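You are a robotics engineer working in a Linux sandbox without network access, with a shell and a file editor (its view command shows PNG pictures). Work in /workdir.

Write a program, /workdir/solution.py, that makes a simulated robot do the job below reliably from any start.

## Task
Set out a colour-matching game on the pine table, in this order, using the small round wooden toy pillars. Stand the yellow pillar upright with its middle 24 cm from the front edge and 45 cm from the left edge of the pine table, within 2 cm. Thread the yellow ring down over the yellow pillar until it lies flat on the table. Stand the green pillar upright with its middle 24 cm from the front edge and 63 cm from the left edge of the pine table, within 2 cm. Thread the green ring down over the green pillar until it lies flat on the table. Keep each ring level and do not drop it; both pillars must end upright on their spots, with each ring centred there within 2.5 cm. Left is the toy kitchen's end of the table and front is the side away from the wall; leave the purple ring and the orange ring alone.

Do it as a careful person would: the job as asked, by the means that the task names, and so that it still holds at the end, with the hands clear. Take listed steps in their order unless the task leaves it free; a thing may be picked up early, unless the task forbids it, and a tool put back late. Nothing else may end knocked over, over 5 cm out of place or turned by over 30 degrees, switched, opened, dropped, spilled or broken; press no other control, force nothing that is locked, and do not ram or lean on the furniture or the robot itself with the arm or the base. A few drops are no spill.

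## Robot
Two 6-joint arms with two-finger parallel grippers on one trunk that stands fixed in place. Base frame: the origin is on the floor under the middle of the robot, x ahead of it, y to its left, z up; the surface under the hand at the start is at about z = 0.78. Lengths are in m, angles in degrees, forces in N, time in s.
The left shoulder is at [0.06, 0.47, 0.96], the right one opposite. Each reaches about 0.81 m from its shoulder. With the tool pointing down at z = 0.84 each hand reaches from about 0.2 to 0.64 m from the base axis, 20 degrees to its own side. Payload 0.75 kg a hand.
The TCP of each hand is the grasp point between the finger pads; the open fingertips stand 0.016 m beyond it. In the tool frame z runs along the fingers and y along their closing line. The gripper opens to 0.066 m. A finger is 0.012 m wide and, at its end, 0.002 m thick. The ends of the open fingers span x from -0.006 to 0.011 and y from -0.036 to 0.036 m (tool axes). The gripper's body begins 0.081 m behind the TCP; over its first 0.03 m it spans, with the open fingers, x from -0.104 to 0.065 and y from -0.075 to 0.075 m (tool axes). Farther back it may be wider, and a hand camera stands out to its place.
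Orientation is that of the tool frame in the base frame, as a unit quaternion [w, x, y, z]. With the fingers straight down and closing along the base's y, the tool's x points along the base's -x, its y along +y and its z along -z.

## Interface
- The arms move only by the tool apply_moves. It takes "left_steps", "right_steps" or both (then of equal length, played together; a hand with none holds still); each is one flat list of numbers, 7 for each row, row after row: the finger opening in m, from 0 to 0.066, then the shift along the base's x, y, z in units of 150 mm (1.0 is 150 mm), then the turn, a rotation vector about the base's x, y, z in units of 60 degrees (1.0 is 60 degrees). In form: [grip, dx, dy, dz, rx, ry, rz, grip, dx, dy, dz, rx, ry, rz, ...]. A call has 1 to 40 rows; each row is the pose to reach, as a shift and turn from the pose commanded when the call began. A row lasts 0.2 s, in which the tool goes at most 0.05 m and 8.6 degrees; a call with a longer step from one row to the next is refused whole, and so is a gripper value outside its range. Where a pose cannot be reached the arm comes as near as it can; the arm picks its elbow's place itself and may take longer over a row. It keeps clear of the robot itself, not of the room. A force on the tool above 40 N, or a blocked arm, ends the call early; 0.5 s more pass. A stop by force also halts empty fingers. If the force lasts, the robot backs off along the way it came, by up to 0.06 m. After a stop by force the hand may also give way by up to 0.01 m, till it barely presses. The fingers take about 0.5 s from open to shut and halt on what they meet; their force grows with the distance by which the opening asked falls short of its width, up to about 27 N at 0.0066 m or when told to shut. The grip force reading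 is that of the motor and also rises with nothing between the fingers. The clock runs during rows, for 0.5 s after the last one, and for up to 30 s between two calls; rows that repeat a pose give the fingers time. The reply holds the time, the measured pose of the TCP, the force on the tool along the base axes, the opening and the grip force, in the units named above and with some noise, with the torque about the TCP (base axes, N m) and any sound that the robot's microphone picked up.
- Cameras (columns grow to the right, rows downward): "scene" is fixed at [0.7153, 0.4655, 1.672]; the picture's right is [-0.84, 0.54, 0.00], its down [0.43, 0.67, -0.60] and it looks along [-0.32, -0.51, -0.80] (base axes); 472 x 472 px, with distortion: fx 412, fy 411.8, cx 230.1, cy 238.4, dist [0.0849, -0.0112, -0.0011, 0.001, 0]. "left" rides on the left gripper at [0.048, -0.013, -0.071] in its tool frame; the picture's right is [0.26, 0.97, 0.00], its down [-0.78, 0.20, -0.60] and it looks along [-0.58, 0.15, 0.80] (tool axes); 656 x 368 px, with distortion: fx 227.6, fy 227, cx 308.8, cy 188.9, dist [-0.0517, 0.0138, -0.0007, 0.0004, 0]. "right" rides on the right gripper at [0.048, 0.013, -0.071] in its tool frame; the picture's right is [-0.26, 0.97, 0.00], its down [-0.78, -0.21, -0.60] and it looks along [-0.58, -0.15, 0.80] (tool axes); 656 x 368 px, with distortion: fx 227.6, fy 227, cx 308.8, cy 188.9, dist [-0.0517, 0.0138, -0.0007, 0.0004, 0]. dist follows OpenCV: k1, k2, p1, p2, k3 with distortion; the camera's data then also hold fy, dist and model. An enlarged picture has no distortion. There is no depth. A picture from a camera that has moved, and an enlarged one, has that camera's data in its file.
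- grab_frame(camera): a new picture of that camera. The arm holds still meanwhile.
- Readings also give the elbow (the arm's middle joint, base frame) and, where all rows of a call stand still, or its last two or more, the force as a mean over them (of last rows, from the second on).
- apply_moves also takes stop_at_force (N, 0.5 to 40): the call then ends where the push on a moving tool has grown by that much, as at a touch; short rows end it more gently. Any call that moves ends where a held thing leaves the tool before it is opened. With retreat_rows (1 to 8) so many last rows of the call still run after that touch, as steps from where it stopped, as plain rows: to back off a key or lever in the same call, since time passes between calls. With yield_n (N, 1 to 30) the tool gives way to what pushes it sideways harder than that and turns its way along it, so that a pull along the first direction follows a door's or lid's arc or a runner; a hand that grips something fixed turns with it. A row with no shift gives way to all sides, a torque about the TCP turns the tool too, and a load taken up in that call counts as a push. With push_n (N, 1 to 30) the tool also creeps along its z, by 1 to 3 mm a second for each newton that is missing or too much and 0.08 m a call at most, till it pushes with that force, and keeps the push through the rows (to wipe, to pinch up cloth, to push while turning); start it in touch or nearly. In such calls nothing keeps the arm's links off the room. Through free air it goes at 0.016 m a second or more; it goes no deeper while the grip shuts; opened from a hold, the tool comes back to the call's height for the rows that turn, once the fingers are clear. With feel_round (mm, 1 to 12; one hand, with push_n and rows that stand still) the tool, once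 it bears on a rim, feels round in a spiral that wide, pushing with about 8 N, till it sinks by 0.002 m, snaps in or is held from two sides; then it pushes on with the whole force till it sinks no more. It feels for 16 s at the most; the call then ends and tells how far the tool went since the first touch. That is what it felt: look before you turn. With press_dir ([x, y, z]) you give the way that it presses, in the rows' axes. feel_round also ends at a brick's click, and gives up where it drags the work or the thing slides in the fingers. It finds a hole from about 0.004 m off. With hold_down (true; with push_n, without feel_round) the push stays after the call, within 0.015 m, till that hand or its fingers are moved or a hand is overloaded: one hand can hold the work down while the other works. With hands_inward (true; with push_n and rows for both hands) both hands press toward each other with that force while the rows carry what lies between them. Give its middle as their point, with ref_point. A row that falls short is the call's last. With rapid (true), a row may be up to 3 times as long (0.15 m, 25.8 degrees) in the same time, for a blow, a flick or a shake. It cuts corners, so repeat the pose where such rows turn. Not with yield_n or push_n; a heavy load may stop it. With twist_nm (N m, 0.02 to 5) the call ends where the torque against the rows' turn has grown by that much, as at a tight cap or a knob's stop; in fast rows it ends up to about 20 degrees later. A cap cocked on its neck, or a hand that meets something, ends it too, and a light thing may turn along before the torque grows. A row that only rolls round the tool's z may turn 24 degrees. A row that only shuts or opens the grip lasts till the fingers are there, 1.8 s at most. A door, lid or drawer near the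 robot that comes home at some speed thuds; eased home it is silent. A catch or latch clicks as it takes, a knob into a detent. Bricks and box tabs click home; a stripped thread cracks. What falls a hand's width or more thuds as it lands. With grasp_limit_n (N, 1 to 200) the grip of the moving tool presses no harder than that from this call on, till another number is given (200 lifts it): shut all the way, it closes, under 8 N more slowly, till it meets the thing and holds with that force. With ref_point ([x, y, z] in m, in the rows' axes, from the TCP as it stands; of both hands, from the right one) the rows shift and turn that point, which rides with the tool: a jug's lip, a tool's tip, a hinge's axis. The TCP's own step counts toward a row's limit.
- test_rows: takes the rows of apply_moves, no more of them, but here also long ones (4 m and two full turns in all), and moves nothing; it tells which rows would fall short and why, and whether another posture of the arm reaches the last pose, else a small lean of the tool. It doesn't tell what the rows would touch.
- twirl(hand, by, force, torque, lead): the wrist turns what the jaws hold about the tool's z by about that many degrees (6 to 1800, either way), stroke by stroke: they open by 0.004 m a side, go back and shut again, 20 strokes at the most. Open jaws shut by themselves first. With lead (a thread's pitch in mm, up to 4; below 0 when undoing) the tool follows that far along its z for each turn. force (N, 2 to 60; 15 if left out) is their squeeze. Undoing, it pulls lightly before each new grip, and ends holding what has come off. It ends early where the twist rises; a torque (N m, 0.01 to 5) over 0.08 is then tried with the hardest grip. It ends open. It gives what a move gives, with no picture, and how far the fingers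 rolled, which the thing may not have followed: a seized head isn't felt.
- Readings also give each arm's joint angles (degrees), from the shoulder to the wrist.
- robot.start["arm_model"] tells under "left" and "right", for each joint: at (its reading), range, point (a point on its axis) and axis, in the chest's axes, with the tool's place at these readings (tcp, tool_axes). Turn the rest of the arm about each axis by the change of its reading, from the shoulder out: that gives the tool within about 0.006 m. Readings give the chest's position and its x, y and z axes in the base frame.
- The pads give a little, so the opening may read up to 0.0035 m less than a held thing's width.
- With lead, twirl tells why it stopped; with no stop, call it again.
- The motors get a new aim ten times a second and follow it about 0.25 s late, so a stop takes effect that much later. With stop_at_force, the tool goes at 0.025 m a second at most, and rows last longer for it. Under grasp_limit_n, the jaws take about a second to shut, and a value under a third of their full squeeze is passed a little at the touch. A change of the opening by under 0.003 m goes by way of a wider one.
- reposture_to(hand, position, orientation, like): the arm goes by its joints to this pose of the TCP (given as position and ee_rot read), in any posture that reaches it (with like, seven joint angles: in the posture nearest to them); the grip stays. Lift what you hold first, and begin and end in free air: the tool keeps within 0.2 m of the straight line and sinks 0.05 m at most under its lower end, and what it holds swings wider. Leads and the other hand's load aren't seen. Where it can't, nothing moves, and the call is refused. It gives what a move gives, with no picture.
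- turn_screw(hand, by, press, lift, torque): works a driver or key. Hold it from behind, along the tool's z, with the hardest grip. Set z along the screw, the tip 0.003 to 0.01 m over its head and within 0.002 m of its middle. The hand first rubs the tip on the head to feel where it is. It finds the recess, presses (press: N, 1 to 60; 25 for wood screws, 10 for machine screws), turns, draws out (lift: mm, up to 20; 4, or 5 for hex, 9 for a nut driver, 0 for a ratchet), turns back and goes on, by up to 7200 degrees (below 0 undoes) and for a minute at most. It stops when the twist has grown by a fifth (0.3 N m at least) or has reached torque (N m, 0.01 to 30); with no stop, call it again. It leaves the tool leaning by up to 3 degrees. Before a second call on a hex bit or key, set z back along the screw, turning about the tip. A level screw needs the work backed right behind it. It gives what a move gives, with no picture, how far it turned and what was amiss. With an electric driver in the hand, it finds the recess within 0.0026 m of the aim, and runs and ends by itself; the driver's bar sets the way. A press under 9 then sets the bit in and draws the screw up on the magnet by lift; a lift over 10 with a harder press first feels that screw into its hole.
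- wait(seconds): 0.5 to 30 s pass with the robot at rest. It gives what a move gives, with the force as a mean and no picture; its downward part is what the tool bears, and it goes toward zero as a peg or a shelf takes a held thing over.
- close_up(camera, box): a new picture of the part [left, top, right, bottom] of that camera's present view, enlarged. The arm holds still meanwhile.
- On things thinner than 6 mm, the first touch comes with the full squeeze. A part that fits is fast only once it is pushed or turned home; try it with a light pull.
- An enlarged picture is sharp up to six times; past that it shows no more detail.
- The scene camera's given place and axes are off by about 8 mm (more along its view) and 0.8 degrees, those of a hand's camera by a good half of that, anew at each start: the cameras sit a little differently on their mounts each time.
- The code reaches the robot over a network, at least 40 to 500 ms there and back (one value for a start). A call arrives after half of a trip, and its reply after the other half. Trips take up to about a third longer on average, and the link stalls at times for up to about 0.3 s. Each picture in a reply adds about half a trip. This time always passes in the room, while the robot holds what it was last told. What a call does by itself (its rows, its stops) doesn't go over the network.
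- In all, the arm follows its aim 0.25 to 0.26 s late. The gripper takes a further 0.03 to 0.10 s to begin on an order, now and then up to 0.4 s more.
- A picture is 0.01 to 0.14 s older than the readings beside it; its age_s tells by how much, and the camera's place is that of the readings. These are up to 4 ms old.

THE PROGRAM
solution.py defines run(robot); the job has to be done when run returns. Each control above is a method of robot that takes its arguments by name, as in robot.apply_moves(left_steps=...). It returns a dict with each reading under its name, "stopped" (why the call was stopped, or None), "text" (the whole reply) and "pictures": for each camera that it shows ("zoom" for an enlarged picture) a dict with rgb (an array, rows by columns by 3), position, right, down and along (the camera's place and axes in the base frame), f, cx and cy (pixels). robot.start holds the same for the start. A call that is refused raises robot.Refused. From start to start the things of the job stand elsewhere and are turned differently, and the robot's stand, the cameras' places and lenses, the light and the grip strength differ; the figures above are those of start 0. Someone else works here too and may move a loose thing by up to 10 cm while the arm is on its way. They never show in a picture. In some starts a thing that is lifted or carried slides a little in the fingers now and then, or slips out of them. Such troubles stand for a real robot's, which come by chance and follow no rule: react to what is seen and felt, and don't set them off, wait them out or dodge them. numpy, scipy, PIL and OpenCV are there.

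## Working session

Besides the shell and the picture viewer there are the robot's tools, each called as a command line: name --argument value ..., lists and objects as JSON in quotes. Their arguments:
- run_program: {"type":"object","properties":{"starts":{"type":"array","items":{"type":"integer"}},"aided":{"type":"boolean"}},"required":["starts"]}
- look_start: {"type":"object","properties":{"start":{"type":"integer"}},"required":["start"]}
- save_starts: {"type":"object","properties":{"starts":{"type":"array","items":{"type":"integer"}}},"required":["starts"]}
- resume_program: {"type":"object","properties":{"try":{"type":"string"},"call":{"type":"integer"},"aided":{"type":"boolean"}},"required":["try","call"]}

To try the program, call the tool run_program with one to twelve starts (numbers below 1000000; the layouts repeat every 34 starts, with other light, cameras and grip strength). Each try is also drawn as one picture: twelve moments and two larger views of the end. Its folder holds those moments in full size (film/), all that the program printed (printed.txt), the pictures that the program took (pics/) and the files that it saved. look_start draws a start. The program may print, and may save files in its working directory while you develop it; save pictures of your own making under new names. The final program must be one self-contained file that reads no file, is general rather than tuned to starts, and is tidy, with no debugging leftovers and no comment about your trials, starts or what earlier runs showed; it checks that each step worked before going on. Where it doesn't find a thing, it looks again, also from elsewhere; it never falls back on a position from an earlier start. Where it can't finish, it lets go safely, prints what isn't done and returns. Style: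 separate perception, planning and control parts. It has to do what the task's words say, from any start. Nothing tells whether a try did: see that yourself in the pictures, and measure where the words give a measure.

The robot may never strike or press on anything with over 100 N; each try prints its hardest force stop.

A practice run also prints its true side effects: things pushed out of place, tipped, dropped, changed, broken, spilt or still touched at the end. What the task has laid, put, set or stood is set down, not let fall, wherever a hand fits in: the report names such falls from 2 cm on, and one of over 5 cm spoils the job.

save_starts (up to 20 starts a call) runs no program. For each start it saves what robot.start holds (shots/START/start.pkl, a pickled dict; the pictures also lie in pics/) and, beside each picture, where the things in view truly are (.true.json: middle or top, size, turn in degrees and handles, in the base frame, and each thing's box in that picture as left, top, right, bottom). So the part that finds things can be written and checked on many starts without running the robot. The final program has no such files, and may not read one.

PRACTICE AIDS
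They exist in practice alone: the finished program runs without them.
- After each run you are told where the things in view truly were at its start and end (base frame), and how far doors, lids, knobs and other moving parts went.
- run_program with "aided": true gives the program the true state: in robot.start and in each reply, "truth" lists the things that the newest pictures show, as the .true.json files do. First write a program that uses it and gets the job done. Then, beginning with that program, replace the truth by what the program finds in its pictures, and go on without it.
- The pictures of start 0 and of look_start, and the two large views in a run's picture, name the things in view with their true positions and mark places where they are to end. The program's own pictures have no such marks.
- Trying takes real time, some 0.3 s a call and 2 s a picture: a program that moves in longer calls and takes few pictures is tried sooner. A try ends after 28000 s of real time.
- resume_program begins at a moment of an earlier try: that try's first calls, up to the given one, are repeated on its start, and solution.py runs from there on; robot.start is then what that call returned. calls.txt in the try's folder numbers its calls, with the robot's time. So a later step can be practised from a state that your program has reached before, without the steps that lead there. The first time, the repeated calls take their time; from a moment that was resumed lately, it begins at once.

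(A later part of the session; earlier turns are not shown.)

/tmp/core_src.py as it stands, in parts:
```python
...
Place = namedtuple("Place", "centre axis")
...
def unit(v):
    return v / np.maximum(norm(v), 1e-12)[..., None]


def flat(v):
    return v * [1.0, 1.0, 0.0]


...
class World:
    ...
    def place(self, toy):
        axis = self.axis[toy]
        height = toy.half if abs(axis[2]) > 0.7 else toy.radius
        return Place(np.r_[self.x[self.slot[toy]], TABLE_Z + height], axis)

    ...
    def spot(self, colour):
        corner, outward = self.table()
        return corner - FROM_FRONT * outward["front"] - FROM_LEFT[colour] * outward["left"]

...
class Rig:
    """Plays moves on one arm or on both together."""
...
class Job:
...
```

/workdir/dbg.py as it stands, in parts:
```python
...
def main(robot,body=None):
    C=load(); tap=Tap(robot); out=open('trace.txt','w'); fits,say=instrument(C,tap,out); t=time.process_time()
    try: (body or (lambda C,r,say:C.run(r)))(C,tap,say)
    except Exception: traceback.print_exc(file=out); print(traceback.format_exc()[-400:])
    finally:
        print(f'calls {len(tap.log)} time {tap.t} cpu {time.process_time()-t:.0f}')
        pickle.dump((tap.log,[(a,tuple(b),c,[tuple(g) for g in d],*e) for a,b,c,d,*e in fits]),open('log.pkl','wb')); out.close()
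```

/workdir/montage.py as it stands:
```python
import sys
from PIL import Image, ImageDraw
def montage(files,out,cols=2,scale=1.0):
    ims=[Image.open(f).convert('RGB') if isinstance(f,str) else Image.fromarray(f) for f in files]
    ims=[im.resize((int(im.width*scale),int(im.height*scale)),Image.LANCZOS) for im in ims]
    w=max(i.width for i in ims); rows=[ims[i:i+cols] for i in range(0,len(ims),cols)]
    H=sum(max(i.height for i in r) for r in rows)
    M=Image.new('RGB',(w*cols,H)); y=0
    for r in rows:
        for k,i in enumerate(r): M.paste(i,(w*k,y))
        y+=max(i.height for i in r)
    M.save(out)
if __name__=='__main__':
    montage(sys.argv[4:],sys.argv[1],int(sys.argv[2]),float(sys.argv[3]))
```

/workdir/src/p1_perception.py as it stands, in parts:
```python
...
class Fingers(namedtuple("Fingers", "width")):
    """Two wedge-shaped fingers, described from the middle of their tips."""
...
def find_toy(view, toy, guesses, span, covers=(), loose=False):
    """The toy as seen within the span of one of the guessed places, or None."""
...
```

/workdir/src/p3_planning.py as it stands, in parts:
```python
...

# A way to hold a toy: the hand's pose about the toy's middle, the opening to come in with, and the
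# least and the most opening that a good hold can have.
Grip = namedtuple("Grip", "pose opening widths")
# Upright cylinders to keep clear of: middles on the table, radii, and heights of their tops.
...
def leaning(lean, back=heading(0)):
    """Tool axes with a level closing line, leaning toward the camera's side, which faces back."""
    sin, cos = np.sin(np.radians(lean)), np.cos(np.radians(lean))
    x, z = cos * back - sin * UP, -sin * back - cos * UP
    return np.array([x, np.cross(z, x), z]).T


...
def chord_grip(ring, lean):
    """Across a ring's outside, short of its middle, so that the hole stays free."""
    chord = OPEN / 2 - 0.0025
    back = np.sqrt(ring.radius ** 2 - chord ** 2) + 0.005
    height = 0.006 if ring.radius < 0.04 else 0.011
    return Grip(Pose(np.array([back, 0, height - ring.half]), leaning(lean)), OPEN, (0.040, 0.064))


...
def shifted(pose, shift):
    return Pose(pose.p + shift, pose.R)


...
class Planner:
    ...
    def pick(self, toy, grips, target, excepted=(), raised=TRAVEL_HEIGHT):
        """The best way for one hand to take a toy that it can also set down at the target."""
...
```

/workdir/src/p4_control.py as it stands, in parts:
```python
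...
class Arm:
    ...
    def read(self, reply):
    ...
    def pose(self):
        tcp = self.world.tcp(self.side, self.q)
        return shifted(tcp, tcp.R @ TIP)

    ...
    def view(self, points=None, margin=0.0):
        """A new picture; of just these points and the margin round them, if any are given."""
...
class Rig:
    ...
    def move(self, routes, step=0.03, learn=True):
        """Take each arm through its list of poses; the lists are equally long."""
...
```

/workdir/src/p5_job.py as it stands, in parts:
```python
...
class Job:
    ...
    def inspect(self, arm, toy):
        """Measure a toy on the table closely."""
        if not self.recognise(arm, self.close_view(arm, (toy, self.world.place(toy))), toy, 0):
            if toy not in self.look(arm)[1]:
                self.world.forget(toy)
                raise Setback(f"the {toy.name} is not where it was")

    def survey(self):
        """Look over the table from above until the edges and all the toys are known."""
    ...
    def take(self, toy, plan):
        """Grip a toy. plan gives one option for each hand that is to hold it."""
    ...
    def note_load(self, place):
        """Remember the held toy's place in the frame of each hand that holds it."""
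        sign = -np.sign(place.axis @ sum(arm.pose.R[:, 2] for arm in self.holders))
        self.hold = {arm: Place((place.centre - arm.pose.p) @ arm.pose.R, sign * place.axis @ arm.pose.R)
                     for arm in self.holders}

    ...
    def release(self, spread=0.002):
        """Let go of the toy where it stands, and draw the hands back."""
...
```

```bash
cd /workdir; cat src/p4_control.py src/p5_job.py
```

```text
# ---------------------------------------------------------------------------------------------
# Control
# ---------------------------------------------------------------------------------------------

class Arm:
    """One arm with its hand and camera.

    Friction lets each joint trail its aim by a dead band. Moves aim that much beyond the goal,
    and the middle and the width of each band are learned from where the joints come to rest.
    """

    def __init__(self, robot, side, world):
        self.robot, self.side, self.world = robot, side, world
        self.chain = world.chains[side]
        self.band = np.array([0.22, 1.15, 0.65, 0.25, 0.4, 0.28])
        self.sag = np.array([0.0, -0.2, 1.0, 0.0, -0.4, 0.0])
        self.opening = OPEN
        self.q = None
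        self.read(robot.start)
        self.command = self.chain.tcp(self.q)
        picture = robot.start["pictures"][side]
        axes = nearest_rotation([picture["right"], picture["down"], picture["along"]])
        self.mount = Pose((picture["position"] - self.command.p) @ self.command.R, self.command.R.T @ axes)
        self.lens = View(picture, self.mount)

    def read(self, reply):
        w, x, y, z = reply[f"{self.side}_ee_rot"]
        tcp = Pose(np.array(reply[f"{self.side}_position"]), Rotation.from_quat([x, y, z, w]).as_matrix())
        rough = np.array(reply[f"{self.side}_joint angles"], float)[Chain.JOINTS]
        fine = self.chain.solve(tcp, rough)
        before, self.q = self.q, rough if fine is None else fine
        self.width = reply[f"{self.side}_width"]
        if before is not None:
            self.world.arm_moved(self.side, np.abs(self.q - before).max())

    @property
    def pose(self):
        tcp = self.world.tcp(self.side, self.q)
        return shifted(tcp, tcp.R @ TIP)

    def camera(self, x=None):
        tcp = self.world.tcp(self.side, self.q, x)
        return Pose(tcp.p + tcp.R @ self.mount.p, tcp.R @ self.mount.R)

    def view(self, points=None, margin=0.0):
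        """A new picture; of just these points and the margin round them, if any are given."""
        if points is None:
            return View(self.robot.grab_frame(camera=self.side)["pictures"][self.side], self.camera())
        self.lens.pose = self.camera()
        pixels, size = self.lens.project(points), np.array(self.lens.rgb.shape[1::-1])
        pad = margin / self.lens.pixel_size(points.mean(0))
        low, high = np.maximum(pixels.min(0) - pad, 0), np.minimum(pixels.max(0) + pad, size)
        if (high - low).min() < 20:
            return self.view()
        spare = np.maximum(size[1] / 2 - (high - low), 0) / 2
        box = np.r_[np.maximum(low - spare, 0), np.minimum(high + spare, size)]
        reply = self.robot.close_up(camera=self.side, box=[int(v) for v in box])
        return View(reply["pictures"]["zoom"], self.camera())

    def is_clear(self, points):
        """Which points the camera sees past the front of the fingertips."""
        rays = (points - self.camera().p) @ self.pose.R
        return self.mount.p[0] + rays[..., 0] / np.maximum(rays[..., 2], 1e-6) * (
            TIP[2] - self.mount.p[2]) > 0.008

    def calibrate(self):
        """Find where the camera sits on the hand; False if the fingertips could not be made out."""
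        view = self.view(self.pose.p + Fingers(self.width).edges()[0][[0, 11, 36, 47]] @ self.pose.R.T, 0.024)
        view.pose = self.mount
        mount = fit_camera_mount(view, self.width)
        self.mount = mount or self.mount
        return mount is not None

    def aims(self, path):
        """The joint aims that take the hand through the poses, and each joint's last direction."""
        errors = self.world.joint_errors(self.side)
        q, at, directions, aims = self.q, self.q, np.zeros(6), []
        for pose in path:
            q = self.chain.solve(shifted(pose, -pose.R @ TIP), q + errors)
            if q is None:
                raise Setback(f"the {self.side} arm cannot reach")
            q = q - errors
            moves = np.abs(q - at) > 0.04
            directions, at = np.where(moves, np.sign(q - at), directions), np.where(moves, q, at)
            aims.append(at + directions * self.band - self.sag)
        return aims, directions

    def rows(self, aims):
        """The rows that send the joints to these aims, and the pose that they leave commanded."""
        poses = [self.chain.tcp(aim) for aim in aims]
        rows = [np.r_[self.opening, (pose.p - self.command.p) / 0.15,
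                      np.degrees(rotvec_of(pose.R @ self.command.R.T)) / 60] for pose in poses]
        return [float(v) for v in np.ravel(rows)], poses[-1]

    def learn(self, before, rest, directions):
        miss = self.q - (rest + self.sag)
        told = (directions != 0) & (((self.q - before) * directions > 0.08) | (miss * directions < 0))
        miss = np.clip(miss, -1, 1) * told
        self.sag += 0.7 * miss
        self.band = np.maximum(0.05, self.band - 0.15 * miss * directions)


class Rig:
    """Plays moves on one arm or on both together."""

    def __init__(self, robot, world):
        self.robot = robot
        self.arms = {side: Arm(robot, side, world) for side in world.chains}

    def _play(self, aims, **options):
        rows = {arm: arm.rows(aims[arm]) for arm in aims}
        try:
            reply = self.robot.apply_moves(**{f"{arm.side}_steps": rows[arm][0] for arm in rows}, **options)
        except self.robot.Refused as refusal:
            raise Setback(f"a move was refused ({refusal})") from refusal
        for arm in self.arms.values():
            arm.read(reply)
        for arm in aims:
            arm.command = arm.chain.tcp(arm.q - arm.sag) if reply["stopped"] else rows[arm][1]
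        if reply["stopped"]:
            raise Setback(f"a move was stopped ({reply['stopped']})")

    def move(self, routes, step=0.03, learn=True):
        """Take each arm through its list of poses; the lists are equally long."""
        paths = {arm: [arm.pose] for arm in routes}
        for goals in zip(*routes.values()):
            legs = [(path[-1], goal) for path, goal in zip(paths.values(), goals)]
            count = max(int(max(norm(b.p - a.p) / step, norm(rotvec_of(b.R @ a.R.T)) / 0.09)) + 1
                        for a, b in legs)
            for path, (a, b) in zip(paths.values(), legs):
                path += [between(a, b, (i + 1) / count) for i in range(count)]
        plans = {arm: arm.aims(path[1:]) for arm, path in paths.items()}
        before = {arm: arm.q for arm in routes}
        rests = {arm: aims[-1] - directions * arm.band for arm, (aims, directions) in plans.items()}
        aims = {arm: plans[arm][0] + [plans[arm][0][-1]] * 2 + [rests[arm]] for arm in routes}
        for first in range(0, len(next(iter(aims.values()))), 40):
            self._play({arm: aims[arm][first:first + 40] for arm in aims})
        for arm in routes if learn else ():
            arm.learn(before[arm], rests[arm], plans[arm][1])

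    def settle(self, goals, tolerance=0.0012, step=0.015, tries=3):
        """Move to the poses and correct until the hands are within the tolerance."""
        for _ in range(tries):
            self.move({arm: [goal] for arm, goal in goals.items()}, step)
            if all(norm(arm.pose.p - goal.p) < tolerance for arm, goal in goals.items()):
                break

    def travel(self, goals):
        """Move empty hands to the poses, above everything on the table."""
        self.move({arm: [backed_off(arm.pose), backed_off(goal), goal] for arm, goal in goals.items()}, 0.035)

    def fingers(self, openings, **options):
        """Open or shut hands while the arms hold still."""
        for arm, opening in openings.items():
            arm.opening = opening
        reply = self.robot.apply_moves(
            **{f"{arm.side}_steps": [arm.opening] + [0.0] * 6 for arm in openings}, **options)
        for arm in self.arms.values():
            arm.read(reply)


# ---------------------------------------------------------------------------------------------
# The job
# ---------------------------------------------------------------------------------------------

class Job:
    # Where the left and the right camera look from: (x, left y, right y, the hand's lean).
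    LOOKOUTS = [(0.245, 0.42, -0.15, -8), (0.27, 0.36, -0.11, 2), (0.31, 0.30, -0.15, 12),
                (0.24, 0.47, -0.28, -3), (0.245, 0.30, -0.10, -8), (0.33, 0.46, -0.25, 6)]

    def __init__(self, robot):
        self.pillars = {colour: Toy(colour, "pillar", 0.0149, 0.06) for colour in FROM_LEFT}
        self.rings = {"yellow": Toy("yellow", "ring", 0.0348, 0.026),
                      "green": Toy("green", "ring", 0.0487, 0.026)}
        self.toys = [*self.rings.values(), *self.pillars.values()]
        self.world = World({side: Chain(robot.start, side) for side in ("left", "right")}, self.toys)
        self.planner = Planner(self.world)
        self.rig = Rig(robot, self.world)
        self.arms = self.rig.arms
        self.uncalibrated = list(self.arms.values())
        self.load, self.holders, self.hold, self.spread = None, [], None, 0.0

    # Looking

    def covers(self, toy, place, eye):
        """The fingers and the other toys that hide part of a toy at this place."""
        others = [(other, self.world.place(other)) for other in self.world.axis if other is not toy]
        others += [(Fingers(arm.width), arm.pose) for arm in self.arms.values()]
        if self.load not in (None, toy):
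            others.append((self.load, self.load_place()))
        outline = toy.outline(place.centre[None], place.axis, eye)[0][0]
        return [(other, at) for other, at in others if other.hides(at, outline, eye, 0.002).any()]

    def recognise(self, arm, view, toy, span):
        """Look in a view for a toy on the table, first where it was; True if it is found."""
        view.pose, found = arm.camera(), None
        middle = flat(view.pose.p) + heading(0) * 0.1 + UP * (TABLE_Z + toy.half)
        if toy in self.world.axis:
            place = self.world.place(toy)
            found = find_toy(view, toy, [place], NEAR, self.covers(toy, place, view.pose.p))
            middle[:2] = place.centre[:2]
        else:
            span *= 3
        if not found and span:
            found = find_toy(view, toy, [Place(middle, UP)], span)
            if found and not self.is_plausible(toy, found):
                return False
        return bool(found) and self.world.see_toy(arm.camera, toy, found)

    def is_plausible(self, toy, found):
        """Whether a toy found in a new place is clearly seen, and is not a part of another."""
        for other in self.world.axis.keys() - {toy}:
            distance = norm(flat(self.world.place(other).centre - found.centre))
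            if other.colour == toy.colour and 0.006 < distance < other.radius + toy.radius - 0.006:
                return False
        return found.centre[0] < 0.66

    def look(self, arm):
        """Take a whole picture; return it, and the toys that were found in it."""
        view = arm.view()
        return view, [toy for toy in self.toys if toy is not self.load and self.recognise(arm, view, toy, 0.12)]

    def close_view(self, arm, *places):
        points = [toy.outline(at.centre[None], at.axis, arm.camera().p)[0][0] for toy, at in places]
        return arm.view(np.concatenate(points), 0.012)

    def inspect(self, arm, toy):
        """Measure a toy on the table closely."""
        if not self.recognise(arm, self.close_view(arm, (toy, self.world.place(toy))), toy, 0):
            if toy not in self.look(arm)[1]:
                self.world.forget(toy)
                raise Setback(f"the {toy.name} is not where it was")

    def survey(self):
        """Look over the table from above until the edges and all the toys are known."""
        for index, (x, left, right, lean) in enumerate(self.LOOKOUTS):
            goals = {}
            for arm, y, back in zip(self.arms.values(), (left, right), (165, 195)):
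                R = leaning(lean, heading(back))
                goals[arm] = Pose(np.array([x, y, TABLE_Z + 0.39]) + R @ (TIP - arm.mount.p), R)
            self.rig.travel(goals)
            self.uncalibrated = [arm for arm in self.uncalibrated if not arm.calibrate()]
            views = {arm: self.look(arm)[0] for arm in goals if arm not in self.uncalibrated}
            for arm, view in views.items():
                for name, wanted in (("front", lean < 0), ("left", arm.side == "left")):
                    view.pose, (corner, outward) = arm.camera(), self.world.table()
                    origin = flat(view.pose.p) + UP * TABLE_Z + outward[name] * 0.08 * (name == "left")
                    points = find_table_edge(view, origin, outward[name], arm.is_clear) if wanted else None
                    if points is not None:
                        self.world.see_edge(arm.camera, name, points)
                view.pose = arm.camera()
                self.planner.map_clutter(view, arm.is_clear)
            if (index >= 2 and not self.uncalibrated and min(self.world.edge_votes.values()) >= 2
                    and len(self.world.axis) == len(self.toys)):
                return

    # Handling

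    def rest_pose(self, arm):
        return Pose(np.array([0.30, 0.85 * arm.chain.shoulder[1], TABLE_Z + 0.22]), leaning(0, heading(180)))

    def take(self, toy, plan):
        """Grip a toy. plan gives one option for each hand that is to hold it."""
        planned = None
        for _ in range(8):
            if planned is None or norm(self.world.place(toy).centre - planned) > 0.012:
                options = {self.arms[option.side]: option for option in plan()}
                planned = self.world.place(toy).centre
                heights = [TRAVEL_HEIGHT, 2 * (planned[2] - TABLE_Z) + 0.015, 0.0]
                for arm, option in options.items():
                    arm.opening = option.grip.opening
                self.rig.travel({arm: backed_off(options[arm].pose) if arm in options else self.rest_pose(arm)
                                 for arm in self.arms.values()})
                if not any([toy in self.look(arm)[1] for arm in options]):
                    self.inspect(next(iter(options)), toy)
                continue
            shift = self.world.place(toy).centre - planned
            goals = {arm: shifted(option.pose, shift) for arm, option in options.items()}
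            if max(norm(arm.pose.p - goal.p) for arm, goal in goals.items()) < 0.0018:
                break
            heights = heights[1:] or heights
            self.rig.settle({arm: backed_off(goal, heights[0]) for arm, goal in goals.items()},
                            0.002 if heights[0] else 0.0012)
            for arm in options:
                self.inspect(arm, toy)
        else:
            raise Setback(f"could not line up with the {toy.name}")
        place, self.holders = self.world.place(toy), list(options)
        self.rig.fingers({arm: 0.0 for arm in options}, grasp_limit_n=200 if len(options) == 1 else 10)
        for arm, option in options.items():
            if not option.grip.widths[0] < arm.width < option.grip.widths[1]:
                raise Setback(f"the fingers missed the {toy.name}")
        self.world.forget(toy)
        self.load, self.grips = toy, {arm: option.grip for arm, option in options.items()}
        self.spread = norm(self.holders[0].pose.p - self.holders[-1].pose.p)
        self.note_load(place)

    def note_load(self, place):
        """Remember the held toy's place in the frame of each hand that holds it."""
        sign = -np.sign(place.axis @ sum(arm.pose.R[:, 2] for arm in self.holders))
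        self.hold = {arm: Place((place.centre - arm.pose.p) @ arm.pose.R, sign * place.axis @ arm.pose.R)
                     for arm in self.holders}

    def load_place(self):
        places = [(arm.pose.p + arm.pose.R @ at.centre, arm.pose.R @ at.axis) for arm, at in self.hold.items()]
        centre, axis = np.mean(places, 0)
        return Place(centre, unit(axis))

    def check_load(self, target=None):
        """Measure how the held toy sits in the hands, and with it the toy that it is going to."""
        toy, seen, target_seen = self.load, [], False
        for arm in self.holders:
            if arm.width < self.grips[arm].widths[0]:
                raise Setback(f"the {toy.name} has slipped out")
            place = self.load_place()
            view = self.close_view(arm, (toy, place), *([(target, self.world.place(target))] if target else []))
            found = find_toy(view, toy, [place], 0.006, self.covers(toy, place, view.pose.p), loose=True)
            if found:
                seen.append((arm, (found.centre - view.pose.p) @ view.pose.R, found.axis @ view.pose.R))
                self.note_load(found)
            target_seen |= bool(target) and self.recognise(arm, view, target, 0)
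        if not seen:
            raise Setback(f"the {toy.name} is not seen in the hand")
        centre, axis = np.mean([(arm.camera().p + arm.camera().R @ centre, arm.camera().R @ axis)
                                for arm, centre, axis in seen], 0)
        self.note_load(Place(centre, unit(axis)))
        return target_seen

    def poses_for(self, centre, level=True):
        """The hands' poses that put the held toy's middle here."""
        now = self.load_place()
        R = aligning(now.axis, UP) if level else np.eye(3)
        goals = {arm: Pose(centre + R @ (arm.pose.p - now.centre), R @ arm.pose.R) for arm in self.holders}
        if len(goals) == 2:
            (first, a), (second, b) = goals.items()
            slack = unit(a.p - b.p) * (norm(a.p - b.p) - self.spread) / 2
            goals = {first: shifted(a, -slack), second: shifted(b, slack)}
        return goals

    def shift_load(self, spot, lift, step=0.01, level=True):
        """Bring the held toy over a spot, with its underside so far above the table."""
        goals = self.poses_for(flat(spot) + UP * (TABLE_Z + self.load.half + lift), level)
        self.rig.move({arm: [goal] for arm, goal in goals.items()}, step)

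    def carry(self, spot, excepted=(), raised=TRAVEL_HEIGHT, short=0.0):
        """Lift the toy that one hand holds and take it to just short of a spot, clear of the table."""
        toy, (arm,) = self.load, self.holders
        self.shift_load(self.load_place().centre, 0.012, level=False)
        self.check_load()
        level = self.poses_for(flat(self.load_place().centre) + UP * (TABLE_Z + toy.half))[arm]
        grip = self.grips[arm]._replace(pose=self.poses_for(np.zeros(3))[arm])
        option = self.planner.best_yaw(arm.side, grip, spot + UP * toy.half, excepted, raised=raised)
        if option is None:
            raise Setback(f"there is no room to set the {toy.name} down")
        end = shifted(option.pose, unit(flat(level.p - option.pose.p)) * short)
        lift = UP * self.planner.carrying_height(toy, level, end, arm.width, self.hold[arm].centre)
        self.rig.move({arm: [shifted(level, lift), shifted(end, lift)]}, 0.02)

    def release(self, spread=0.002):
        """Let go of the toy where it stands, and draw the hands back."""
        self.world.put(self.load, self.load_place()._replace(axis=UP), spread)
        self.rig.fingers({arm: self.grips[arm].opening for arm in self.holders})
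        arms, self.load, self.holders = self.holders, None, []
        for share in (0.4, 1.0):
            self.rig.move({arm: [between(arm.pose, backed_off(arm.pose), share)] for arm in arms}, 0.02)
        return arms

    def set_down(self, spot):
        toy = self.load
        self.shift_load(spot, 0.006)
        self.check_load()
        self.shift_load(spot, 0.002, 0.004)
        for _ in range(3):
            if self.load_place().centre[2] > TABLE_Z + toy.half + 0.0003:
                self.shift_load(self.load_place().centre, -0.001, 0.002)
        self.inspect(self.release()[0], toy)

    def grips_for(self, toy):
        if toy.is_ring:
            return [wall_grip(toy, lean) for lean in (5, 15)]
        if self.world.axis[toy][2] < 0.7:
            return [waist_grip(toy, lean) for lean in (45, -35)]
        return [waist_grip(toy, lean) for lean in (15, 25, 5, 35)]

    def move_toy(self, toy, spot):
        def plan():
            option = self.planner.pick(toy, self.grips_for(toy), spot())
            if option is None:
                raise Setback(f"no hand can move the {toy.name}")
            return [option]

        self.take(toy, plan)
        self.carry(spot())
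        self.set_down(spot())

    def lower_onto(self, pillar):
        """Thread the held ring down over a pillar and let go of it on the table."""
        ring, top = self.load, 2 * pillar.half
        self.shift_load(self.load_place().centre, top + 0.010)
        if not self.check_load(pillar):
            raise Setback(f"the {pillar.name} is not where it was")
        gap = 0.009
        for _ in range(24):
            self.shift_load(self.world.place(pillar).centre, top + gap, 0.012 if gap > 0.008 else 0.003)
            self.check_load(pillar)
            now = self.load_place()
            underside = now.centre - now.axis * ring.half - self.world.place(pillar).centre - UP * pillar.half
            miss = norm(flat(underside))
            if gap < 0:
                if underside[2] < -0.003 and miss < 0.002:
                    break
                gap = 0.009
            elif gap > 0.004:
                gap -= 0.003
            else:
                gap = -0.006 if miss < 0.0007 else 0.006 if miss > 0.0015 else gap
        else:
            raise Setback(f"the {ring.name} would not go over its pillar")
        spot = self.world.place(pillar).centre
        for lift in (0.044, 0.030, 0.016, 0.005):
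            self.shift_load(spot, lift, 0.004)
        self.check_load()
        for _ in range(3):
            if self.load_place().centre[2] > TABLE_Z + ring.half + 0.0003:
                self.shift_load(spot, -0.001, 0.002)
        for arm in self.release():
            self.look(arm)

    def thread(self, colour):
        ring, pillar = self.rings[colour], self.pillars[colour]
        spot = flat(self.world.place(pillar).centre) + UP * TABLE_Z
        if ring.radius < 0.04:
            def plan():
                option = self.planner.pick(ring, [chord_grip(ring, lean) for lean in (15, 22)], spot, raised=0.1)
                if option is None:
                    raise Setback(f"no hand can move the {ring.name}")
                return [option]

            self.take(ring, plan)
            self.carry(spot, raised=0.1, short=ring.radius + pillar.radius + 0.02)
        else:
            stage = spot + heading(180) * (ring.radius + pillar.radius + 0.02)
            self.move_toy(ring, lambda: stage)
            self.take(ring, lambda: self.planner.two_handed(ring, pillar, self.world.place(ring).centre)[1:])
            self.shift_load(self.load_place().centre, 0.008, 0.004)
            self.check_load()
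        self.lower_onto(pillar)

    def run(self):
        self.survey()
        for colour in FROM_LEFT:
            self.move_toy(self.pillars[colour], lambda: self.world.spot(colour))
            self.thread(colour)
        self.rig.travel({arm: self.rest_pose(arm) for arm in self.arms.values()})


def run(robot):
    Job(robot).run()
```

```bash
cd /workdir; cat dbg.py ov.py; cut -c1-220 runs/013_start0/trace.txt | tail -60
```

```text
"""Development wrapper: loads the parts, logs calls and estimates."""
import pickle,time,types,traceback,numpy as np,cv2
np.set_printoptions(suppress=True,linewidth=200,precision=1)
PARTS=('p0_head','p1_perception','p2_estimation','p3_planning','p4_control','p5_job')
def load():
    src=''.join(open(f'/workdir/src/{f}.py').read() for f in PARTS); open('/tmp/core_src.py','w').write(src)
    m=types.ModuleType('core'); exec(compile(src,'/tmp/core_src.py','exec'),m.__dict__); return m
class Tap:
    def __init__(s,r): s.r=r; s.start=r.start; s.Refused=r.Refused; s.log=[('start',{},r.start)]; s.truth=r.start.get('truth'); s.t=0; s.last=r.start
    def __getattr__(s,n):
        def f(**k):
            rep=getattr(s.r,n)(**k); s.log.append((n,k,rep))
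            if rep.get('truth') and rep.get('pictures'): s.truth=rep['truth']
            if rep.get('time_s'): s.t=rep['time_s']; s.last=rep
            return rep
        return f
def instrument(C,tap,out):
    def say(*a): print(f'[{len(tap.log)-1} t{tap.t:.0f}]',*a,file=out,flush=True)
    def true(toy,c):
        T=[t for t in tap.truth or [] if t['name']==('stacking ring' if toy.is_ring else 'toy pillar') and abs(t['size'][0]-2*toy.radius)<2e-3]
        if not T: return ''
        t=min(T,key=lambda t:np.linalg.norm(t['centre']-c)); return f"err {((c-t['centre'])*1000).round(0)} true tilt {t['tilt']}"
    def wrap(cls,name,after=None,before=None):
        f=getattr(cls,name)
        def g(*a,**k):
            if before: before(*a,**k)
            r=f(*a,**k)
            if after: after(r,*a,**k)
            return r
        setattr(cls,name,g)
    fits=[]
    def found(r,view,toy,guesses,span,covers=(),loose=False):
        fits.append((len(tap.log)-1,view.pose,toy.name,guesses,span,[(getattr(o,'name',None) or o.width,tuple(p)) for o,p in covers],loose,r and tuple(r)))
        if r: say(f'   see {toy.name} {r.centre*1000} ax {np.degrees(r.axis[:2])} sc {r.score:.2f} sup',"%d/%d/%d"%C.DBG.get(tuple(r.centre),(0,0,0)) if hasattr(C,'DBG') else '',f'sd {np.sqrt(np.diag(r.covariance))[:3]*1000} d {(r.centre-guesses[0].centre)*1000 if span<.05 else "wide"}',true(toy,r.centre),)
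        elif span<.05 and (loose or view.focal[0]>260): say('   MISS',toy.name)
    wrap(C,'find_toy',found)
    wrap(C.World,'see_toy',lambda r,*a:r or say('   REJECTED'))
    wrap(C.World,'put',lambda r,w,toy,pl,*a:say('   put',toy.name))
    def edge(r,w,cam,name,pts):
        T=[t for _,_,rep in tap.log for t in rep.get('truth') or [] if t['name']=='pine table']
        say('   edge',name,pts[:,:2].ravel()*1000,w.edge_votes,'spot',w.spot('yellow')[:2]*1000,T[0]['top'][:2]+np.array([.01,.365]) if 0 and T else '')
    wrap(C.World,'see_edge',edge)
    wrap(C.Arm,'calibrate',lambda r,a:say('mount',a.side,r,a.mount.p*1000))
    def moved(r,rig,routes,step=0.03,**k):
        say('move',' | '.join(f"{a.side[0]} {g[-1].p*1000} e {(a.pose.p-g[-1].p)*1000} r {np.degrees(np.linalg.norm(C.rotvec_of(a.pose.R@g[-1].R.T))):.1f} w {a.width*1000:.1f} F {np.array(tap.last[a.side+'_contact_force']).round().astype(int)}" for a,g in routes.items()))
    wrap(C.Rig,'move',moved)
    wrap(C.Rig,'fingers',lambda r,rig,o,**k:say('fingers',[(a.side,a.width,tap.last[a.side+'_grasp_force']) for a in o]))
    def load(r,job,target=None):
        p=job.load_place(); s=f'LOAD {job.load.name} {p.centre*1000} ax {np.degrees(p.axis[:2])}'
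        if target is not None and target in job.world.axis: s+=f' miss {(p.centre-p.axis*job.load.half-job.world.place(target).centre-C.UP*target.half)*1000} seen {r}'
        say(s)
    wrap(C.Job,'check_load',load)
    for n in ('survey','take','carry','set_down','lower_onto','release','recover','finish'):
        if hasattr(C.Job,n): wrap(C.Job,n,before=lambda job,*a,n=n,**k:say('==',n,*[x.name for x in a if hasattr(x,'name')]))
    f=C.Setback.__init__
    def init(s,*a): f(s,*a); say('SETBACK',*a)
    C.Setback.__init__=init
    return fits,say
def main(robot,body=None):
    C=load(); tap=Tap(robot); out=open('trace.txt','w'); fits,say=instrument(C,tap,out); t=time.process_time()
    try: (body or (lambda C,r,say:C.run(r)))(C,tap,say)
    except Exception: traceback.print_exc(file=out); print(traceback.format_exc()[-400:])
    finally:
        print(f'calls {len(tap.log)} time {tap.t} cpu {time.process_time()-t:.0f}')
        pickle.dump((tap.log,[(a,tuple(b),c,[tuple(g) for g in d],*e) for a,b,c,d,*e in fits]),open('log.pkl','wb')); out.close()
"""overlay fits on logged pictures: ov.py run cols scale call..."""
import sys,pickle,numpy as np,cv2,dbg,glob
from montage import montage
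C=dbg.load()
TOYS={t.name:t for t in [C.Toy('yellow','ring',.0348,.026),C.Toy('green','ring',.0487,.026),C.Toy('yellow','pillar',.0149,.06),C.Toy('green','pillar',.0149,.06)]}
def mk(covers): return [(TOYS[o],C.Place(*p)) if isinstance(o,str) else (C.Fingers(o),C.Pose(*p)) for o,p in covers]
def get(run): return pickle.load(open(glob.glob(f'/workdir/runs/{run}*/log.pkl')[0],'rb'))
def over(log,fits,i,mark=True):
    pic=list(log[i][2]['pictures'].values())[0]; im=pic['rgb'].copy()
    for n,pose,name,guesses,span,covers,loose,r in fits:
        if n!=i or not mark: continue
        v=C.View(pic,C.Pose(*pose)); 
        if r is None and span>.05: continue
        pl=C.Place(*(r[:2] if r else guesses[0])); P=TOYS[name].edges(pl,v.pose.p)[0]
        for o,p in mk(covers): P=P[~o.hides(p,P,v.pose.p,0.0015)]
        for q in v.project(P): cv2.circle(im,tuple(int(round(x)) for x in q),1,(255,0,255) if r else (0,0,255),-1)
    cv2.putText(im,str(i),(3,14),0,0.5,(255,255,255),1); return im
if __name__=='__main__':
    log,fits=get(sys.argv[1]); montage([over(log,fits,int(i.rstrip('r')),i[-1]!='r') for i in sys.argv[4:]],'view/m.png',int(sys.argv[2]),float(sys.argv[3]))
[33 t41]    see yellow pillar [390.9  82.9 809.8] ax [0.1 0.1] sc 0.88 sup 92/95/95 sd [0.3 0.2 0.3] d [ 0.1  0.3 -0.2] err [12.  3. -0.] true tilt 0
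[34 t42] move l [390.9  82.7 810. ] e [-0.5  0.7 -0.6] r 0.1 w 53.8 F [-3  3 -1]
[35 t42]    see yellow pillar [391.   82.7 810. ] ax [ 0.1 -0.3] sc 0.85 sup 94/95/95 sd [0.3 0.2 0.3] d [ 0.1 -0.  -0. ] err [12.  3. -0.] true tilt 0
[36 t44] fingers [('left', 0.0285, 27.0)]
[36 t44] == carry
[37 t46] move l [390.7  83.1 821.7] e [ 0.3 -0.  -2.4] r 0.2 w 28.5 F [ 5 -6 -2]
[38 t46]    see yellow pillar [390.4  83.3 820.8] ax [-1.5  1.1] sc 0.92 sup 63/65/81 sd [0.6 0.5 0.6] d [-0.9  0.8  1.2] err [10.  3.  1.] true tilt 0
[38 t46] LOAD yellow pillar [390.4  83.3 820.8] ax [-1.5  1.1]
[39 t49] move l [493.3 116.4 820.6] e [-1.8  0.2 -1.3] r 0.5 w 28.5 F [ 4 -4  0]
[39 t49] == set_down
[40 t50] move l [493.3 116.4 814.6] e [-1.3 -0.2  1.2] r 0.3 w 28.5 F [-12  10  -3]
[41 t50]    see yellow pillar [491.2 116.5 817.4] ax [0.  0.5] sc 0.99 sup 60/65/82 sd [0.6 0.4 0.6] d [-0.2  0.1  0.2] err [10.  7. -1.] true tilt 2
[41 t50] LOAD yellow pillar [491.2 116.5 817.4] ax [0.  0.5]
[42 t52] move l [493.6 116.4 810.4] e [-0.2  1.9  0.1] r 0.2 w 28.5 F [-4  3  0]
[43 t53] move l [493.4 118.3 807.4] e [ 1.  -0.9  1.2] r 0.4 w 28.5 F [-10   7  -2]
[43 t53] == release
[43 t53]    put yellow pillar
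[44 t54] fingers [('left', 0.0534, 0.1)]
[45 t56] move l [490.  122.1 833.2] e [ 0.5  0.6 -3.9] r 0.3 w 53.4 F [ 6 -4 -2]
[46 t58] move l [484.2 129.  870. ] e [-0.5  0.   1.8] r 0.1 w 53.4 F [-11   8  -4]
[47 t58]    see yellow pillar [494.6 117.  808.5] ax [ 0.4 -1.1] sc 0.96 sup 83/87/88 sd [0.3 0.3 0.4] d [ 1.  -0.7 -1.5] err [13.  5. -1.] true tilt 0
[47 t58] == take yellow ring
[48 t62] move l [359.7 227.1 870. ] e [ 3.5 -1.7  7.2] r 1.6 w 65.9 F [ 0  0 -2] | r [ 300.  -399.6 1000. ] e [-1.2 -0.6  0.2] r 0.2 w 65.9 F [ 0  1 -5]
[49 t62]    see yellow ring [398.6 238.2 791.3] ax [0.4 1.6] sc 1.00 sup 203/220/234 sd [0.6 0.4 0.9] d [-3.9 -0.3 -1.7] err [ 8.  3. -2.] true tilt 0
[50 t64] move l [372.1 230.4 821. ] e [-1.   0.1  0.1] r 0.5 w 65.9 F [-3  1 -4]
[51 t64]    see yellow ring [400.9 239.4 793.2] ax [0.2 1.3] sc 1.00 sup 208/215/222 sd [0.3 0.2 0.3] d [-1.3  0.9  0.2] err [10.  4.  0.] true tilt 0
[52 t66] move l [381.5 233.1 786. ] e [-0.1  2.4 -0.4] r 0.5 w 65.9 F [ 0  1 -4]
[53 t68] move l [381.5 233.1 786. ] e [ 0.3  0.1 -1. ] r 0.1 w 65.9 F [ 0  0 -4]
[54 t68]    see yellow ring [401.2 239.4 792.5] ax [0.  0.6] sc 0.91 sup 193/202/207 sd [0.3 0.2 0.3] d [-1.3  0.6 -0.5] err [10.  4. -0.] true tilt 0
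[55 t69] fingers [('left', 0.0499, 27.5)]
[55 t69] == carry
[56 t71] move l [383.1 232.7 797.7] e [ 0.9 -0.5  1.3] r 0.3 w 49.9 F [ 2 -4 -3]
[57 t71]    MISS yellow ring
[57 t71] SETBACK the yellow ring is not seen in the hand
Traceback (most recent call last):
  File "/workdir/dbg.py", line 61, in main
    try: (body or (lambda C,r,say:C.run(r)))(C,tap,say)
         ~~~~~~~~~~~~~~~~~~~~~~~~~~~~~~~~~~~^^^^^^^^^^^
  File "/workdir/dbg.py", line 61, in <lambda>
    try: (body or (lambda C,r,say:C.run(r)))(C,tap,say)
                                  ~~~~~^^^
  File "/tmp/core_src.py", line 1265, in run
    Job(robot).run()
    ~~~~~~~~~~~~~~^^
  File "/tmp/core_src.py", line 1260, in run
    self.thread(colour)
    ~~~~~~~~~~~^^^^^^^^
  File "/tmp/core_src.py", line 1247, in thread
    self.carry(spot, raised=0.1, short=ring.radius + pillar.radius + 0.02)
    ~~~~~~~~~~^^^^^^^^^^^^^^^^^^^^^^^^^^^^^^^^^^^^^^^^^^^^^^^^^^^^^^^^^^^^
  File "/workdir/dbg.py", line 27, in g
    r=f(*a,**k)
  File "/tmp/core_src.py", line 1156, in carry
    self.check_load()
    ~~~~~~~~~~~~~~~^^
  File "/workdir/dbg.py", line 27, in g
    r=f(*a,**k)
  File "/tmp/core_src.py", line 1130, in check_load
    raise Setback(f"the {toy.name} is not seen in the hand")
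core.Setback: the yellow ring is not seen in the hand
```

```bash
cd /workdir; python3 ov.py 013 3 0.75 54 57 57r; head -32 runs/013_start0/trace.txt | cut -c1-200
```

```text
[0 t0] == survey
[1 t3] move l [ 282.6  422.6 1076.6] e [-0.2  2.4  7.8] r 0.5 w 65.9 F [-2  1 -2] | r [ 282.6 -153.6 1077.9] e [2.  1.8 5.3] r 0.5 w 65.9 F [-8 -8 -8]
[2 t3] mount left True [ 46.2 -12.7 -74.1]
[3 t3] mount right True [ 53.4  11.6 -76.2]
[5 t3]    see green ring [ 371.5 -107.6  790.3] ax [0.  1.9] sc 0.94 sup 139/158/234 sd [1.1 0.6 2.8] d wide err [  3. -16.  -3.] true tilt 0
[5 t3]    put green ring
[5 t3]    edge front [234.6 467.7 244.7  70.5] {'front': 1, 'left': 0} spot [477.7 122.4] 
[5 t3]    edge left [379.8 551.  255.  552.3] {'front': 1, 'left': 1} spot [483.6 104. ] 
[5 t3]    edge front [ 245.9   98.   237.5 -494.9] {'front': 2, 'left': 1} spot [480.8 101.7] 
[6 t9] move l [ 321.   359.5 1081.6] e [ 3.2 -2.6  1.1] r 0.2 w 65.9 F [ 4 -2  2] | r [ 327.6 -106.6 1079.7] e [1.6 3.7 1.5] r 0.6 w 65.9 F [ 8 10  7]
[7 t9]    see yellow ring [388.8 220.9 796.8] ax [1.6 2.6] sc 1.00 sup 148/196/236 sd [1.1 1.3 3.2] d wide err [ -2. -14.   4.] true tilt 0
[7 t9]    put yellow ring
[7 t9]    see green ring [371.6 -91.5 797. ] ax [0.8 0.1] sc 0.90 sup 117/128/224 sd [1.4 4.7 4. ] d [0.5 6.3 4. ] err [4. 0. 4.] true tilt 0
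[8 t9]    see yellow ring [397.1 236.1 796.5] ax [0.8 0.1] sc 1.00 sup 189/203/228 sd [1.4 3.8 4.1] d [1.4 0.5 3.5] err [6. 1. 3.] true tilt 0
[8 t9]    see green ring [375.  -92.2 794.3] ax [-0.4  1.1] sc 0.94 sup 161/169/234 sd [0.7 0.4 2.2] d [0.2 0.8 1.3] err [ 7. -0.  1.] true tilt 0
[8 t9]    see yellow pillar [386.4  82.3 808.8] ax [1.1 1.1] sc 1.00 sup 87/97/97 sd [1.2 2.  3.8] d wide err [ 7.  2. -1.] true tilt 0
[8 t9]    put yellow pillar
[8 t9]    see green pillar [406.9  31.  806.6] ax [0.5 1. ] sc 1.00 sup 88/92/93 sd [1.5 1.6 4. ] d wide err [11.  4. -3.] true tilt 0
[8 t9]    put green pillar
[8 t9]    edge left [506.6 573.6 294.2 572.1] {'front': 2, 'left': 2} spot [489.1 123.3] 
[9 t14] move l [ 375.1  295.7 1091.5] e [ 0.5 -2.5 -1.3] r 0.2 w 65.9 F [-1  3 -4] | r [ 382.  -142.8 1090.9] e [ 0.4 -0.6  1. ] r 0.5 w 65.9 F [-1 -3 -4]
[10 t14]    see yellow ring [398.7 237.8 795.8] ax [0.7 0.9] sc 1.00 sup 172/185/238 sd [0.8 0.6 2.7] d [-0.4 -0.8  2.8] err [8. 3. 3.] true tilt 0
[10 t14]    see green ring [378.4 -90.  793.6] ax [-0.   0.1] sc 1.00 sup 114/124/227 sd [0.9 3.7 3.4] d [-0.   0.   0.6] err [10.  2.  1.] true tilt 0
[10 t14]    see yellow pillar [387.5  85.5 815.4] ax [ 0.2 -0.7] sc 0.61 sup 86/93/97 sd [0.8 2.1 3. ] d [-1.6  2.9  5.4] err [9. 5. 5.] true tilt 0
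[10 t14]    see green pillar [406.4  29.7 811.6] ax [0.1 0.5] sc 0.75 sup 77/83/88 sd [1.1 3.2 3.4] d [-0.9  0.3  1.6] err [10.  3.  2.] true tilt 0
[11 t14]    see yellow ring [400.1 235.3 792.5] ax [0.3 0.3] sc 1.00 sup 193/207/227 sd [0.8 3.7 3.6] d [-1.4 -3.1 -0.5] err [ 9.  0. -1.] true tilt 0
[11 t14]    see green ring [379.2 -89.7 793.2] ax [-1.   0.9] sc 0.83 sup 116/119/234 sd [0.8 0.6 2.7] d wide err [11.  2.  0.] true tilt 0
[11 t14]    see yellow pillar [390.9  86.8 804.1] ax [0.7 1.7] sc 1.00 sup 91/97/99 sd [0.7 2.2 3.3] d [ 1.1  4.1 -5.9] err [12.  7. -6.] true tilt 0
[11 t14]    see green pillar [409.4  33.  803.6] ax [0.6 1.1] sc 1.00 sup 88/94/95 sd [1.  1.8 3.5] d [ 1.8  3.3 -6.4] err [13.  6. -6.] true tilt 0
[11 t14]    edge left [557.  569.9 386.6 567.6] {'front': 2, 'left': 3} spot [491.9 119.9] 
[11 t14] == take yellow pillar
[12 t18] move l [379.3  94.7 870. ] e [-5.6  2.7 -3.2] r 0.6 w 53.8 F [ 2 -1 -1] | r [ 300.  -399.6 1000. ] e [-3.7 -0.8  5.9] r 0.8 w 65.9 F [-4 -2 -4]
```

View /workdir/view/m.png

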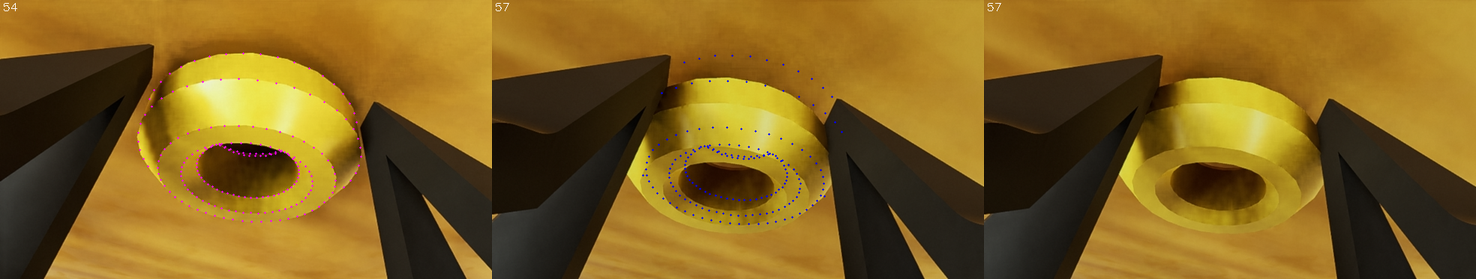

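```bash
cd /workdir; python3 - <<'E'
import re
p='src/p3_planning.py'; s=open(p).read()
s=s.replace('''# A way to hold a toy: the hand's pose about the toy's middle, the opening to come in with, and the
# least and the most opening that a good hold can have.
Grip = namedtuple("Grip", "pose opening widths")''','''# A way to hold a toy: the hand's pose about the toy's middle, the opening to come in with, the least
# and the most opening that a good hold can have, and the way to go toward the toy before shutting.
Grip = namedtuple("Grip", "pose opening widths nudge", defaults=[0.0])''')
s=s.replace('''    chord = OPEN / 2 - 0.0025
    back = np.sqrt(ring.radius ** 2 - chord ** 2) + 0.005
    height = 0.006 if ring.radius < 0.04 else 0.011
    return Grip(Pose(np.array([back, 0, height - ring.half]), leaning(lean)), OPEN, (0.040, 0.064))''','''    clear, touching = np.sqrt((ring.radius + np.array([0.004, 0.0])) ** 2 - (OPEN / 2) ** 2)
    height = 0.006 if ring.radius < 0.04 else 0.011
    tips = np.array([clear + Fingers.TIP_HALF, 0, height - ring.half])
    return Grip(Pose(tips, leaning(lean)), OPEN, (0.040, 0.067), clear - touching)''')
open(p,'w').write(s)
p='src/p5_job.py'; s=open(p).read()
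s=s.replace('''        place, self.holders = self.world.place(toy), list(options)
''','''        place, self.holders = self.world.place(toy), list(options)
        if option.grip.nudge:
            self.rig.move({arm: [shifted(goal, -unit(flat(goal.R[:, 0])) * option.grip.nudge)]
                           for arm, goal in goals.items()}, 0.004, learn=False)
''')
s=s.replace("find_toy(view, toy, [place], 0.006, self.covers","find_toy(view, toy, [place], 0.009, self.covers")
open(p,'w').write(s)
E
```

```text
(no output)
```

run_program --starts '[0]' --aided true

```text
start 0: the program ran to its end; ended at 55 s after 43 calls; force stops 0; side effects: stack ring is still touched; picture: runs/014_start0/film.png
truly, at the start (base frame, m): toy pillar middle [0.379, 0.08, 0.81], turned 107.0 degrees; pine table top [0.47, -0.245, 0.78], turned -90.0 degrees; stacking ring middle [0.391, 0.235, 0.793], turned 44.0 degrees; toy pillar middle [0.396, 0.027, 0.81], turned -36.0 degrees; stacking ring middle [0.368, -0.092, 0.793], turned 45.0 degrees; letter block X middle [0.486, -0.35, 0.799], turned -90.0 degrees; letter block V middle [0.555, -0.333, 0.799], turned -90.0 degrees; letter block W middle [0.386, -0.43, 0.799], turned -90.0 degrees; board book middle [0.646, -0.3, 0.788], turned -90.0 degrees; letter block Y middle [0.506, -0.43, 0.799], turned -90.0 degrees
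truly, at the end (base frame, m): toy pillar middle [0.481, 0.111, 0.81], turned 107.0 degrees; pine table top [0.47, -0.245, 0.78], turned -90.0 degrees; stacking ring middle [0.399, 0.237, 0.805], turned 60.0 degrees; toy pillar middle [0.396, 0.027, 0.81], turned -36.0 degrees; stacking ring middle [0.368, -0.092, 0.793], turned 45.0 degrees; letter block W middle [0.386, -0.43, 0.799], turned -90.0 degrees; letter block X middle [0.486, -0.35, 0.799], turned -90.0 degrees; letter block Y middle [0.506, -0.43, 0.799], turned -90.0 degrees; board book middle [0.426, -0.56, 0.788], turned -84.0 degrees; letter block V middle [0.555, -0.333, 0.799], turned -90.0 degrees; toy car middle [0.679, 0.46, 0.802], turned -60.0 degrees; toy van middle [0.741, 0.341, 0.802], turned -110.0 degrees; wax crayon middle [0.6, -0.52, 0.786], turned -87.0 degrees; wax crayon middle [0.59, -0.55, 0.786], turned -92.0 degrees; wax crayon middle [0.58, -0.58, 0.786], turned -83.0 degrees; wax crayon middle [0.57, -0.61, 0.786], turned -87.0 degrees
^^^^^^^^^^^^^^^^^^^^^^^^^^^^^
  File "/workdir/dbg.py", line 27, in g
    r=f(*a,**k)
  File "/tmp/core_src.py", line 1159, in carry
    self.check_load()
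    ~~~~~~~~~~~~~~~^^
  File "/workdir/dbg.py", line 27, in g
    r=f(*a,**k)
  File "/tmp/core_src.py", line 1133, in check_load
    raise Setback(f"the {toy.name} is not seen in the hand")
core.Setback: the yellow ring is not seen in the hand

calls 44 time 55.2 cpu 7
```

```bash
cd /workdir; grep -v '^  [F ~]' runs/014_start0/trace.txt | grep '^\[' | tail -14 | cut -c1-200; python3 ov.py 014 3 0.75 39 43 43r
```

```text
[32 t43] move l [354.4 225.4 870. ] e [ 1.3 -0.5  6.2] r 1.3 w 65.9 F [-2  2 -3] | r [ 300.  -399.6 1000. ] e [-0.3 -1.2 -0.3] r 0.4 w 65.9 F [-1  1 -7]
[33 t43]    see yellow ring [397.8 237.9 791.3] ax [0.5 1.7] sc 1.00 sup 203/220/232 sd [0.7 0.4 0.9] d [-2.9  0.1 -1.7] err [ 7.  3. -2.] true tilt 0
[34 t45] move l [367.3 228.9 821. ] e [-1.1  1.1 -0.8] r 0.3 w 65.9 F [ 0 -1 -2]
[35 t45]    see yellow ring [399.2 238.7 793. ] ax [0.3 1.3] sc 1.00 sup 200/206/224 sd [0.3 0.2 0.3] d [-1.7  0.8  0. ] err [8. 4. 0.] true tilt 0
[36 t47] move l [376.5 231.6 786. ] e [ 1.   0.7 -0.2] r 0.6 w 65.9 F [ 0 -1 -1]
[37 t49] move l [376.5 231.6 786. ] e [ 1.7 -2.4  1.6] r 0.3 w 65.9 F [ 5 -6 -2]
[38 t50] move l [376.5 231.6 786. ] e [-0.3  1.1 -0.4] r 0.3 w 65.9 F [ 3 -3 -1]
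[39 t50]    see yellow ring [400.1 238.5 792.7] ax [0.2 0.7] sc 0.96 sup 180/192/201 sd [0.3 0.2 0.3] d [-1.   0.3 -0.3] err [ 9.  3. -0.] true tilt 0
[40 t52] move l [385.6 234.2 786. ] e [-1.4  0.3 -1.3] r 0.2 w 65.9 F [-2  2 -3]
[41 t54] fingers [('left', 0.0523, 27.1)]
[41 t54] == carry
[42 t55] move l [385.5 235.  797.1] e [-0.3 -0.1 -0.4] r 0.3 w 52.3 F [ 0 -2 -3]
[43 t55]    MISS yellow ring
[43 t55] SETBACK the yellow ring is not seen in the hand
```

View /workdir/view/m.png

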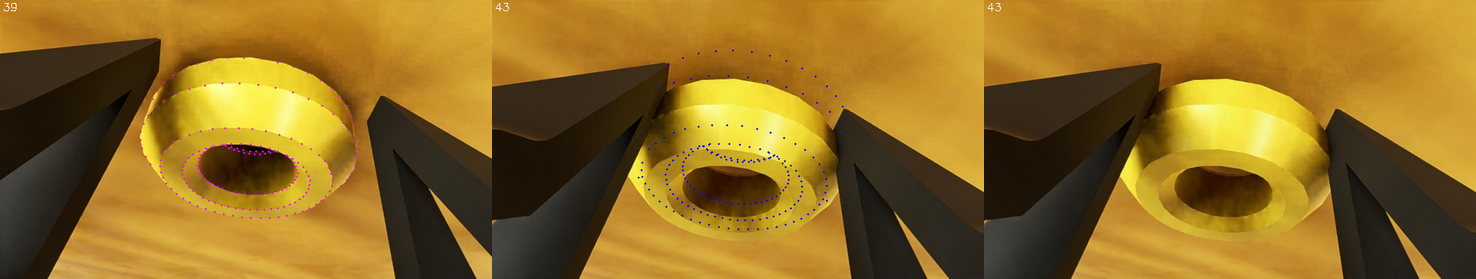

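```bash
cd /workdir; cat > solution.py <<'E'
import sys; sys.path.insert(0,'/workdir')
import dbg, numpy as np
def body(C,tap,say):
    job=C.Job(tap); job.survey()
    ring=job.rings['yellow']
    def tr(tag,arm):
        v=arm.view(); T=[t for t in tap.truth if t['name']=='stacking ring' and abs(t['size'][0]-.0696)<2e-3][0]
        f=C.find_toy(v,ring,[job.world.place(ring)] if ring in job.world.axis else [last[0]],0.015,[(C.Fingers(arm.width),arm.pose)],True)
        s=''
        if f:
            last[0]=C.Place(f.centre,f.axis); h=C.unit(C.flat(arm.pose.R[:,0])); d=f.centre-arm.pose.p
            s=f'rel back {-d@h*1000:.1f} side {d@arm.pose.R[:,1]*1000:.1f} up {d[2]*1000:.1f} ax {np.degrees(f.axis[:2])}'
        print(tag,np.array(T['centre'])*1000,T['tilt'],'w',arm.width,s)
    last=[None]
    f0=C.Rig.fingers
    for lean,lim,steps in ((15,200,0),(15,6,0),(0,200,0),(15,200,1),(25,200,0)):
        def fingers(rig,o,**k):
            arm=list(o)[0]
            if o[arm]==0:
                tr('before',arm); k['grasp_limit_n']=lim
                if steps:
                    r=tap.apply_moves(left_steps=[x for w in np.linspace(.064,.040,13) for x in (w,0,0,0,0,0,0)],**k); arm.read(r)
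                f0(rig,o,**k); tr('after ',arm)
            else: f0(rig,o,**k)
        C.Rig.fingers=fingers
        print('lean',lean,lim,steps)
        job.take(ring,lambda:[job.planner.pick(ring,[C.chord_grip(ring,lean)],job.world.spot('yellow'))])
        job.note_load(last[0]); job.inspect(job.release(0.005)[0],ring)
def run(robot): dbg.main(robot,body)
E
```

```text
(no output)
```

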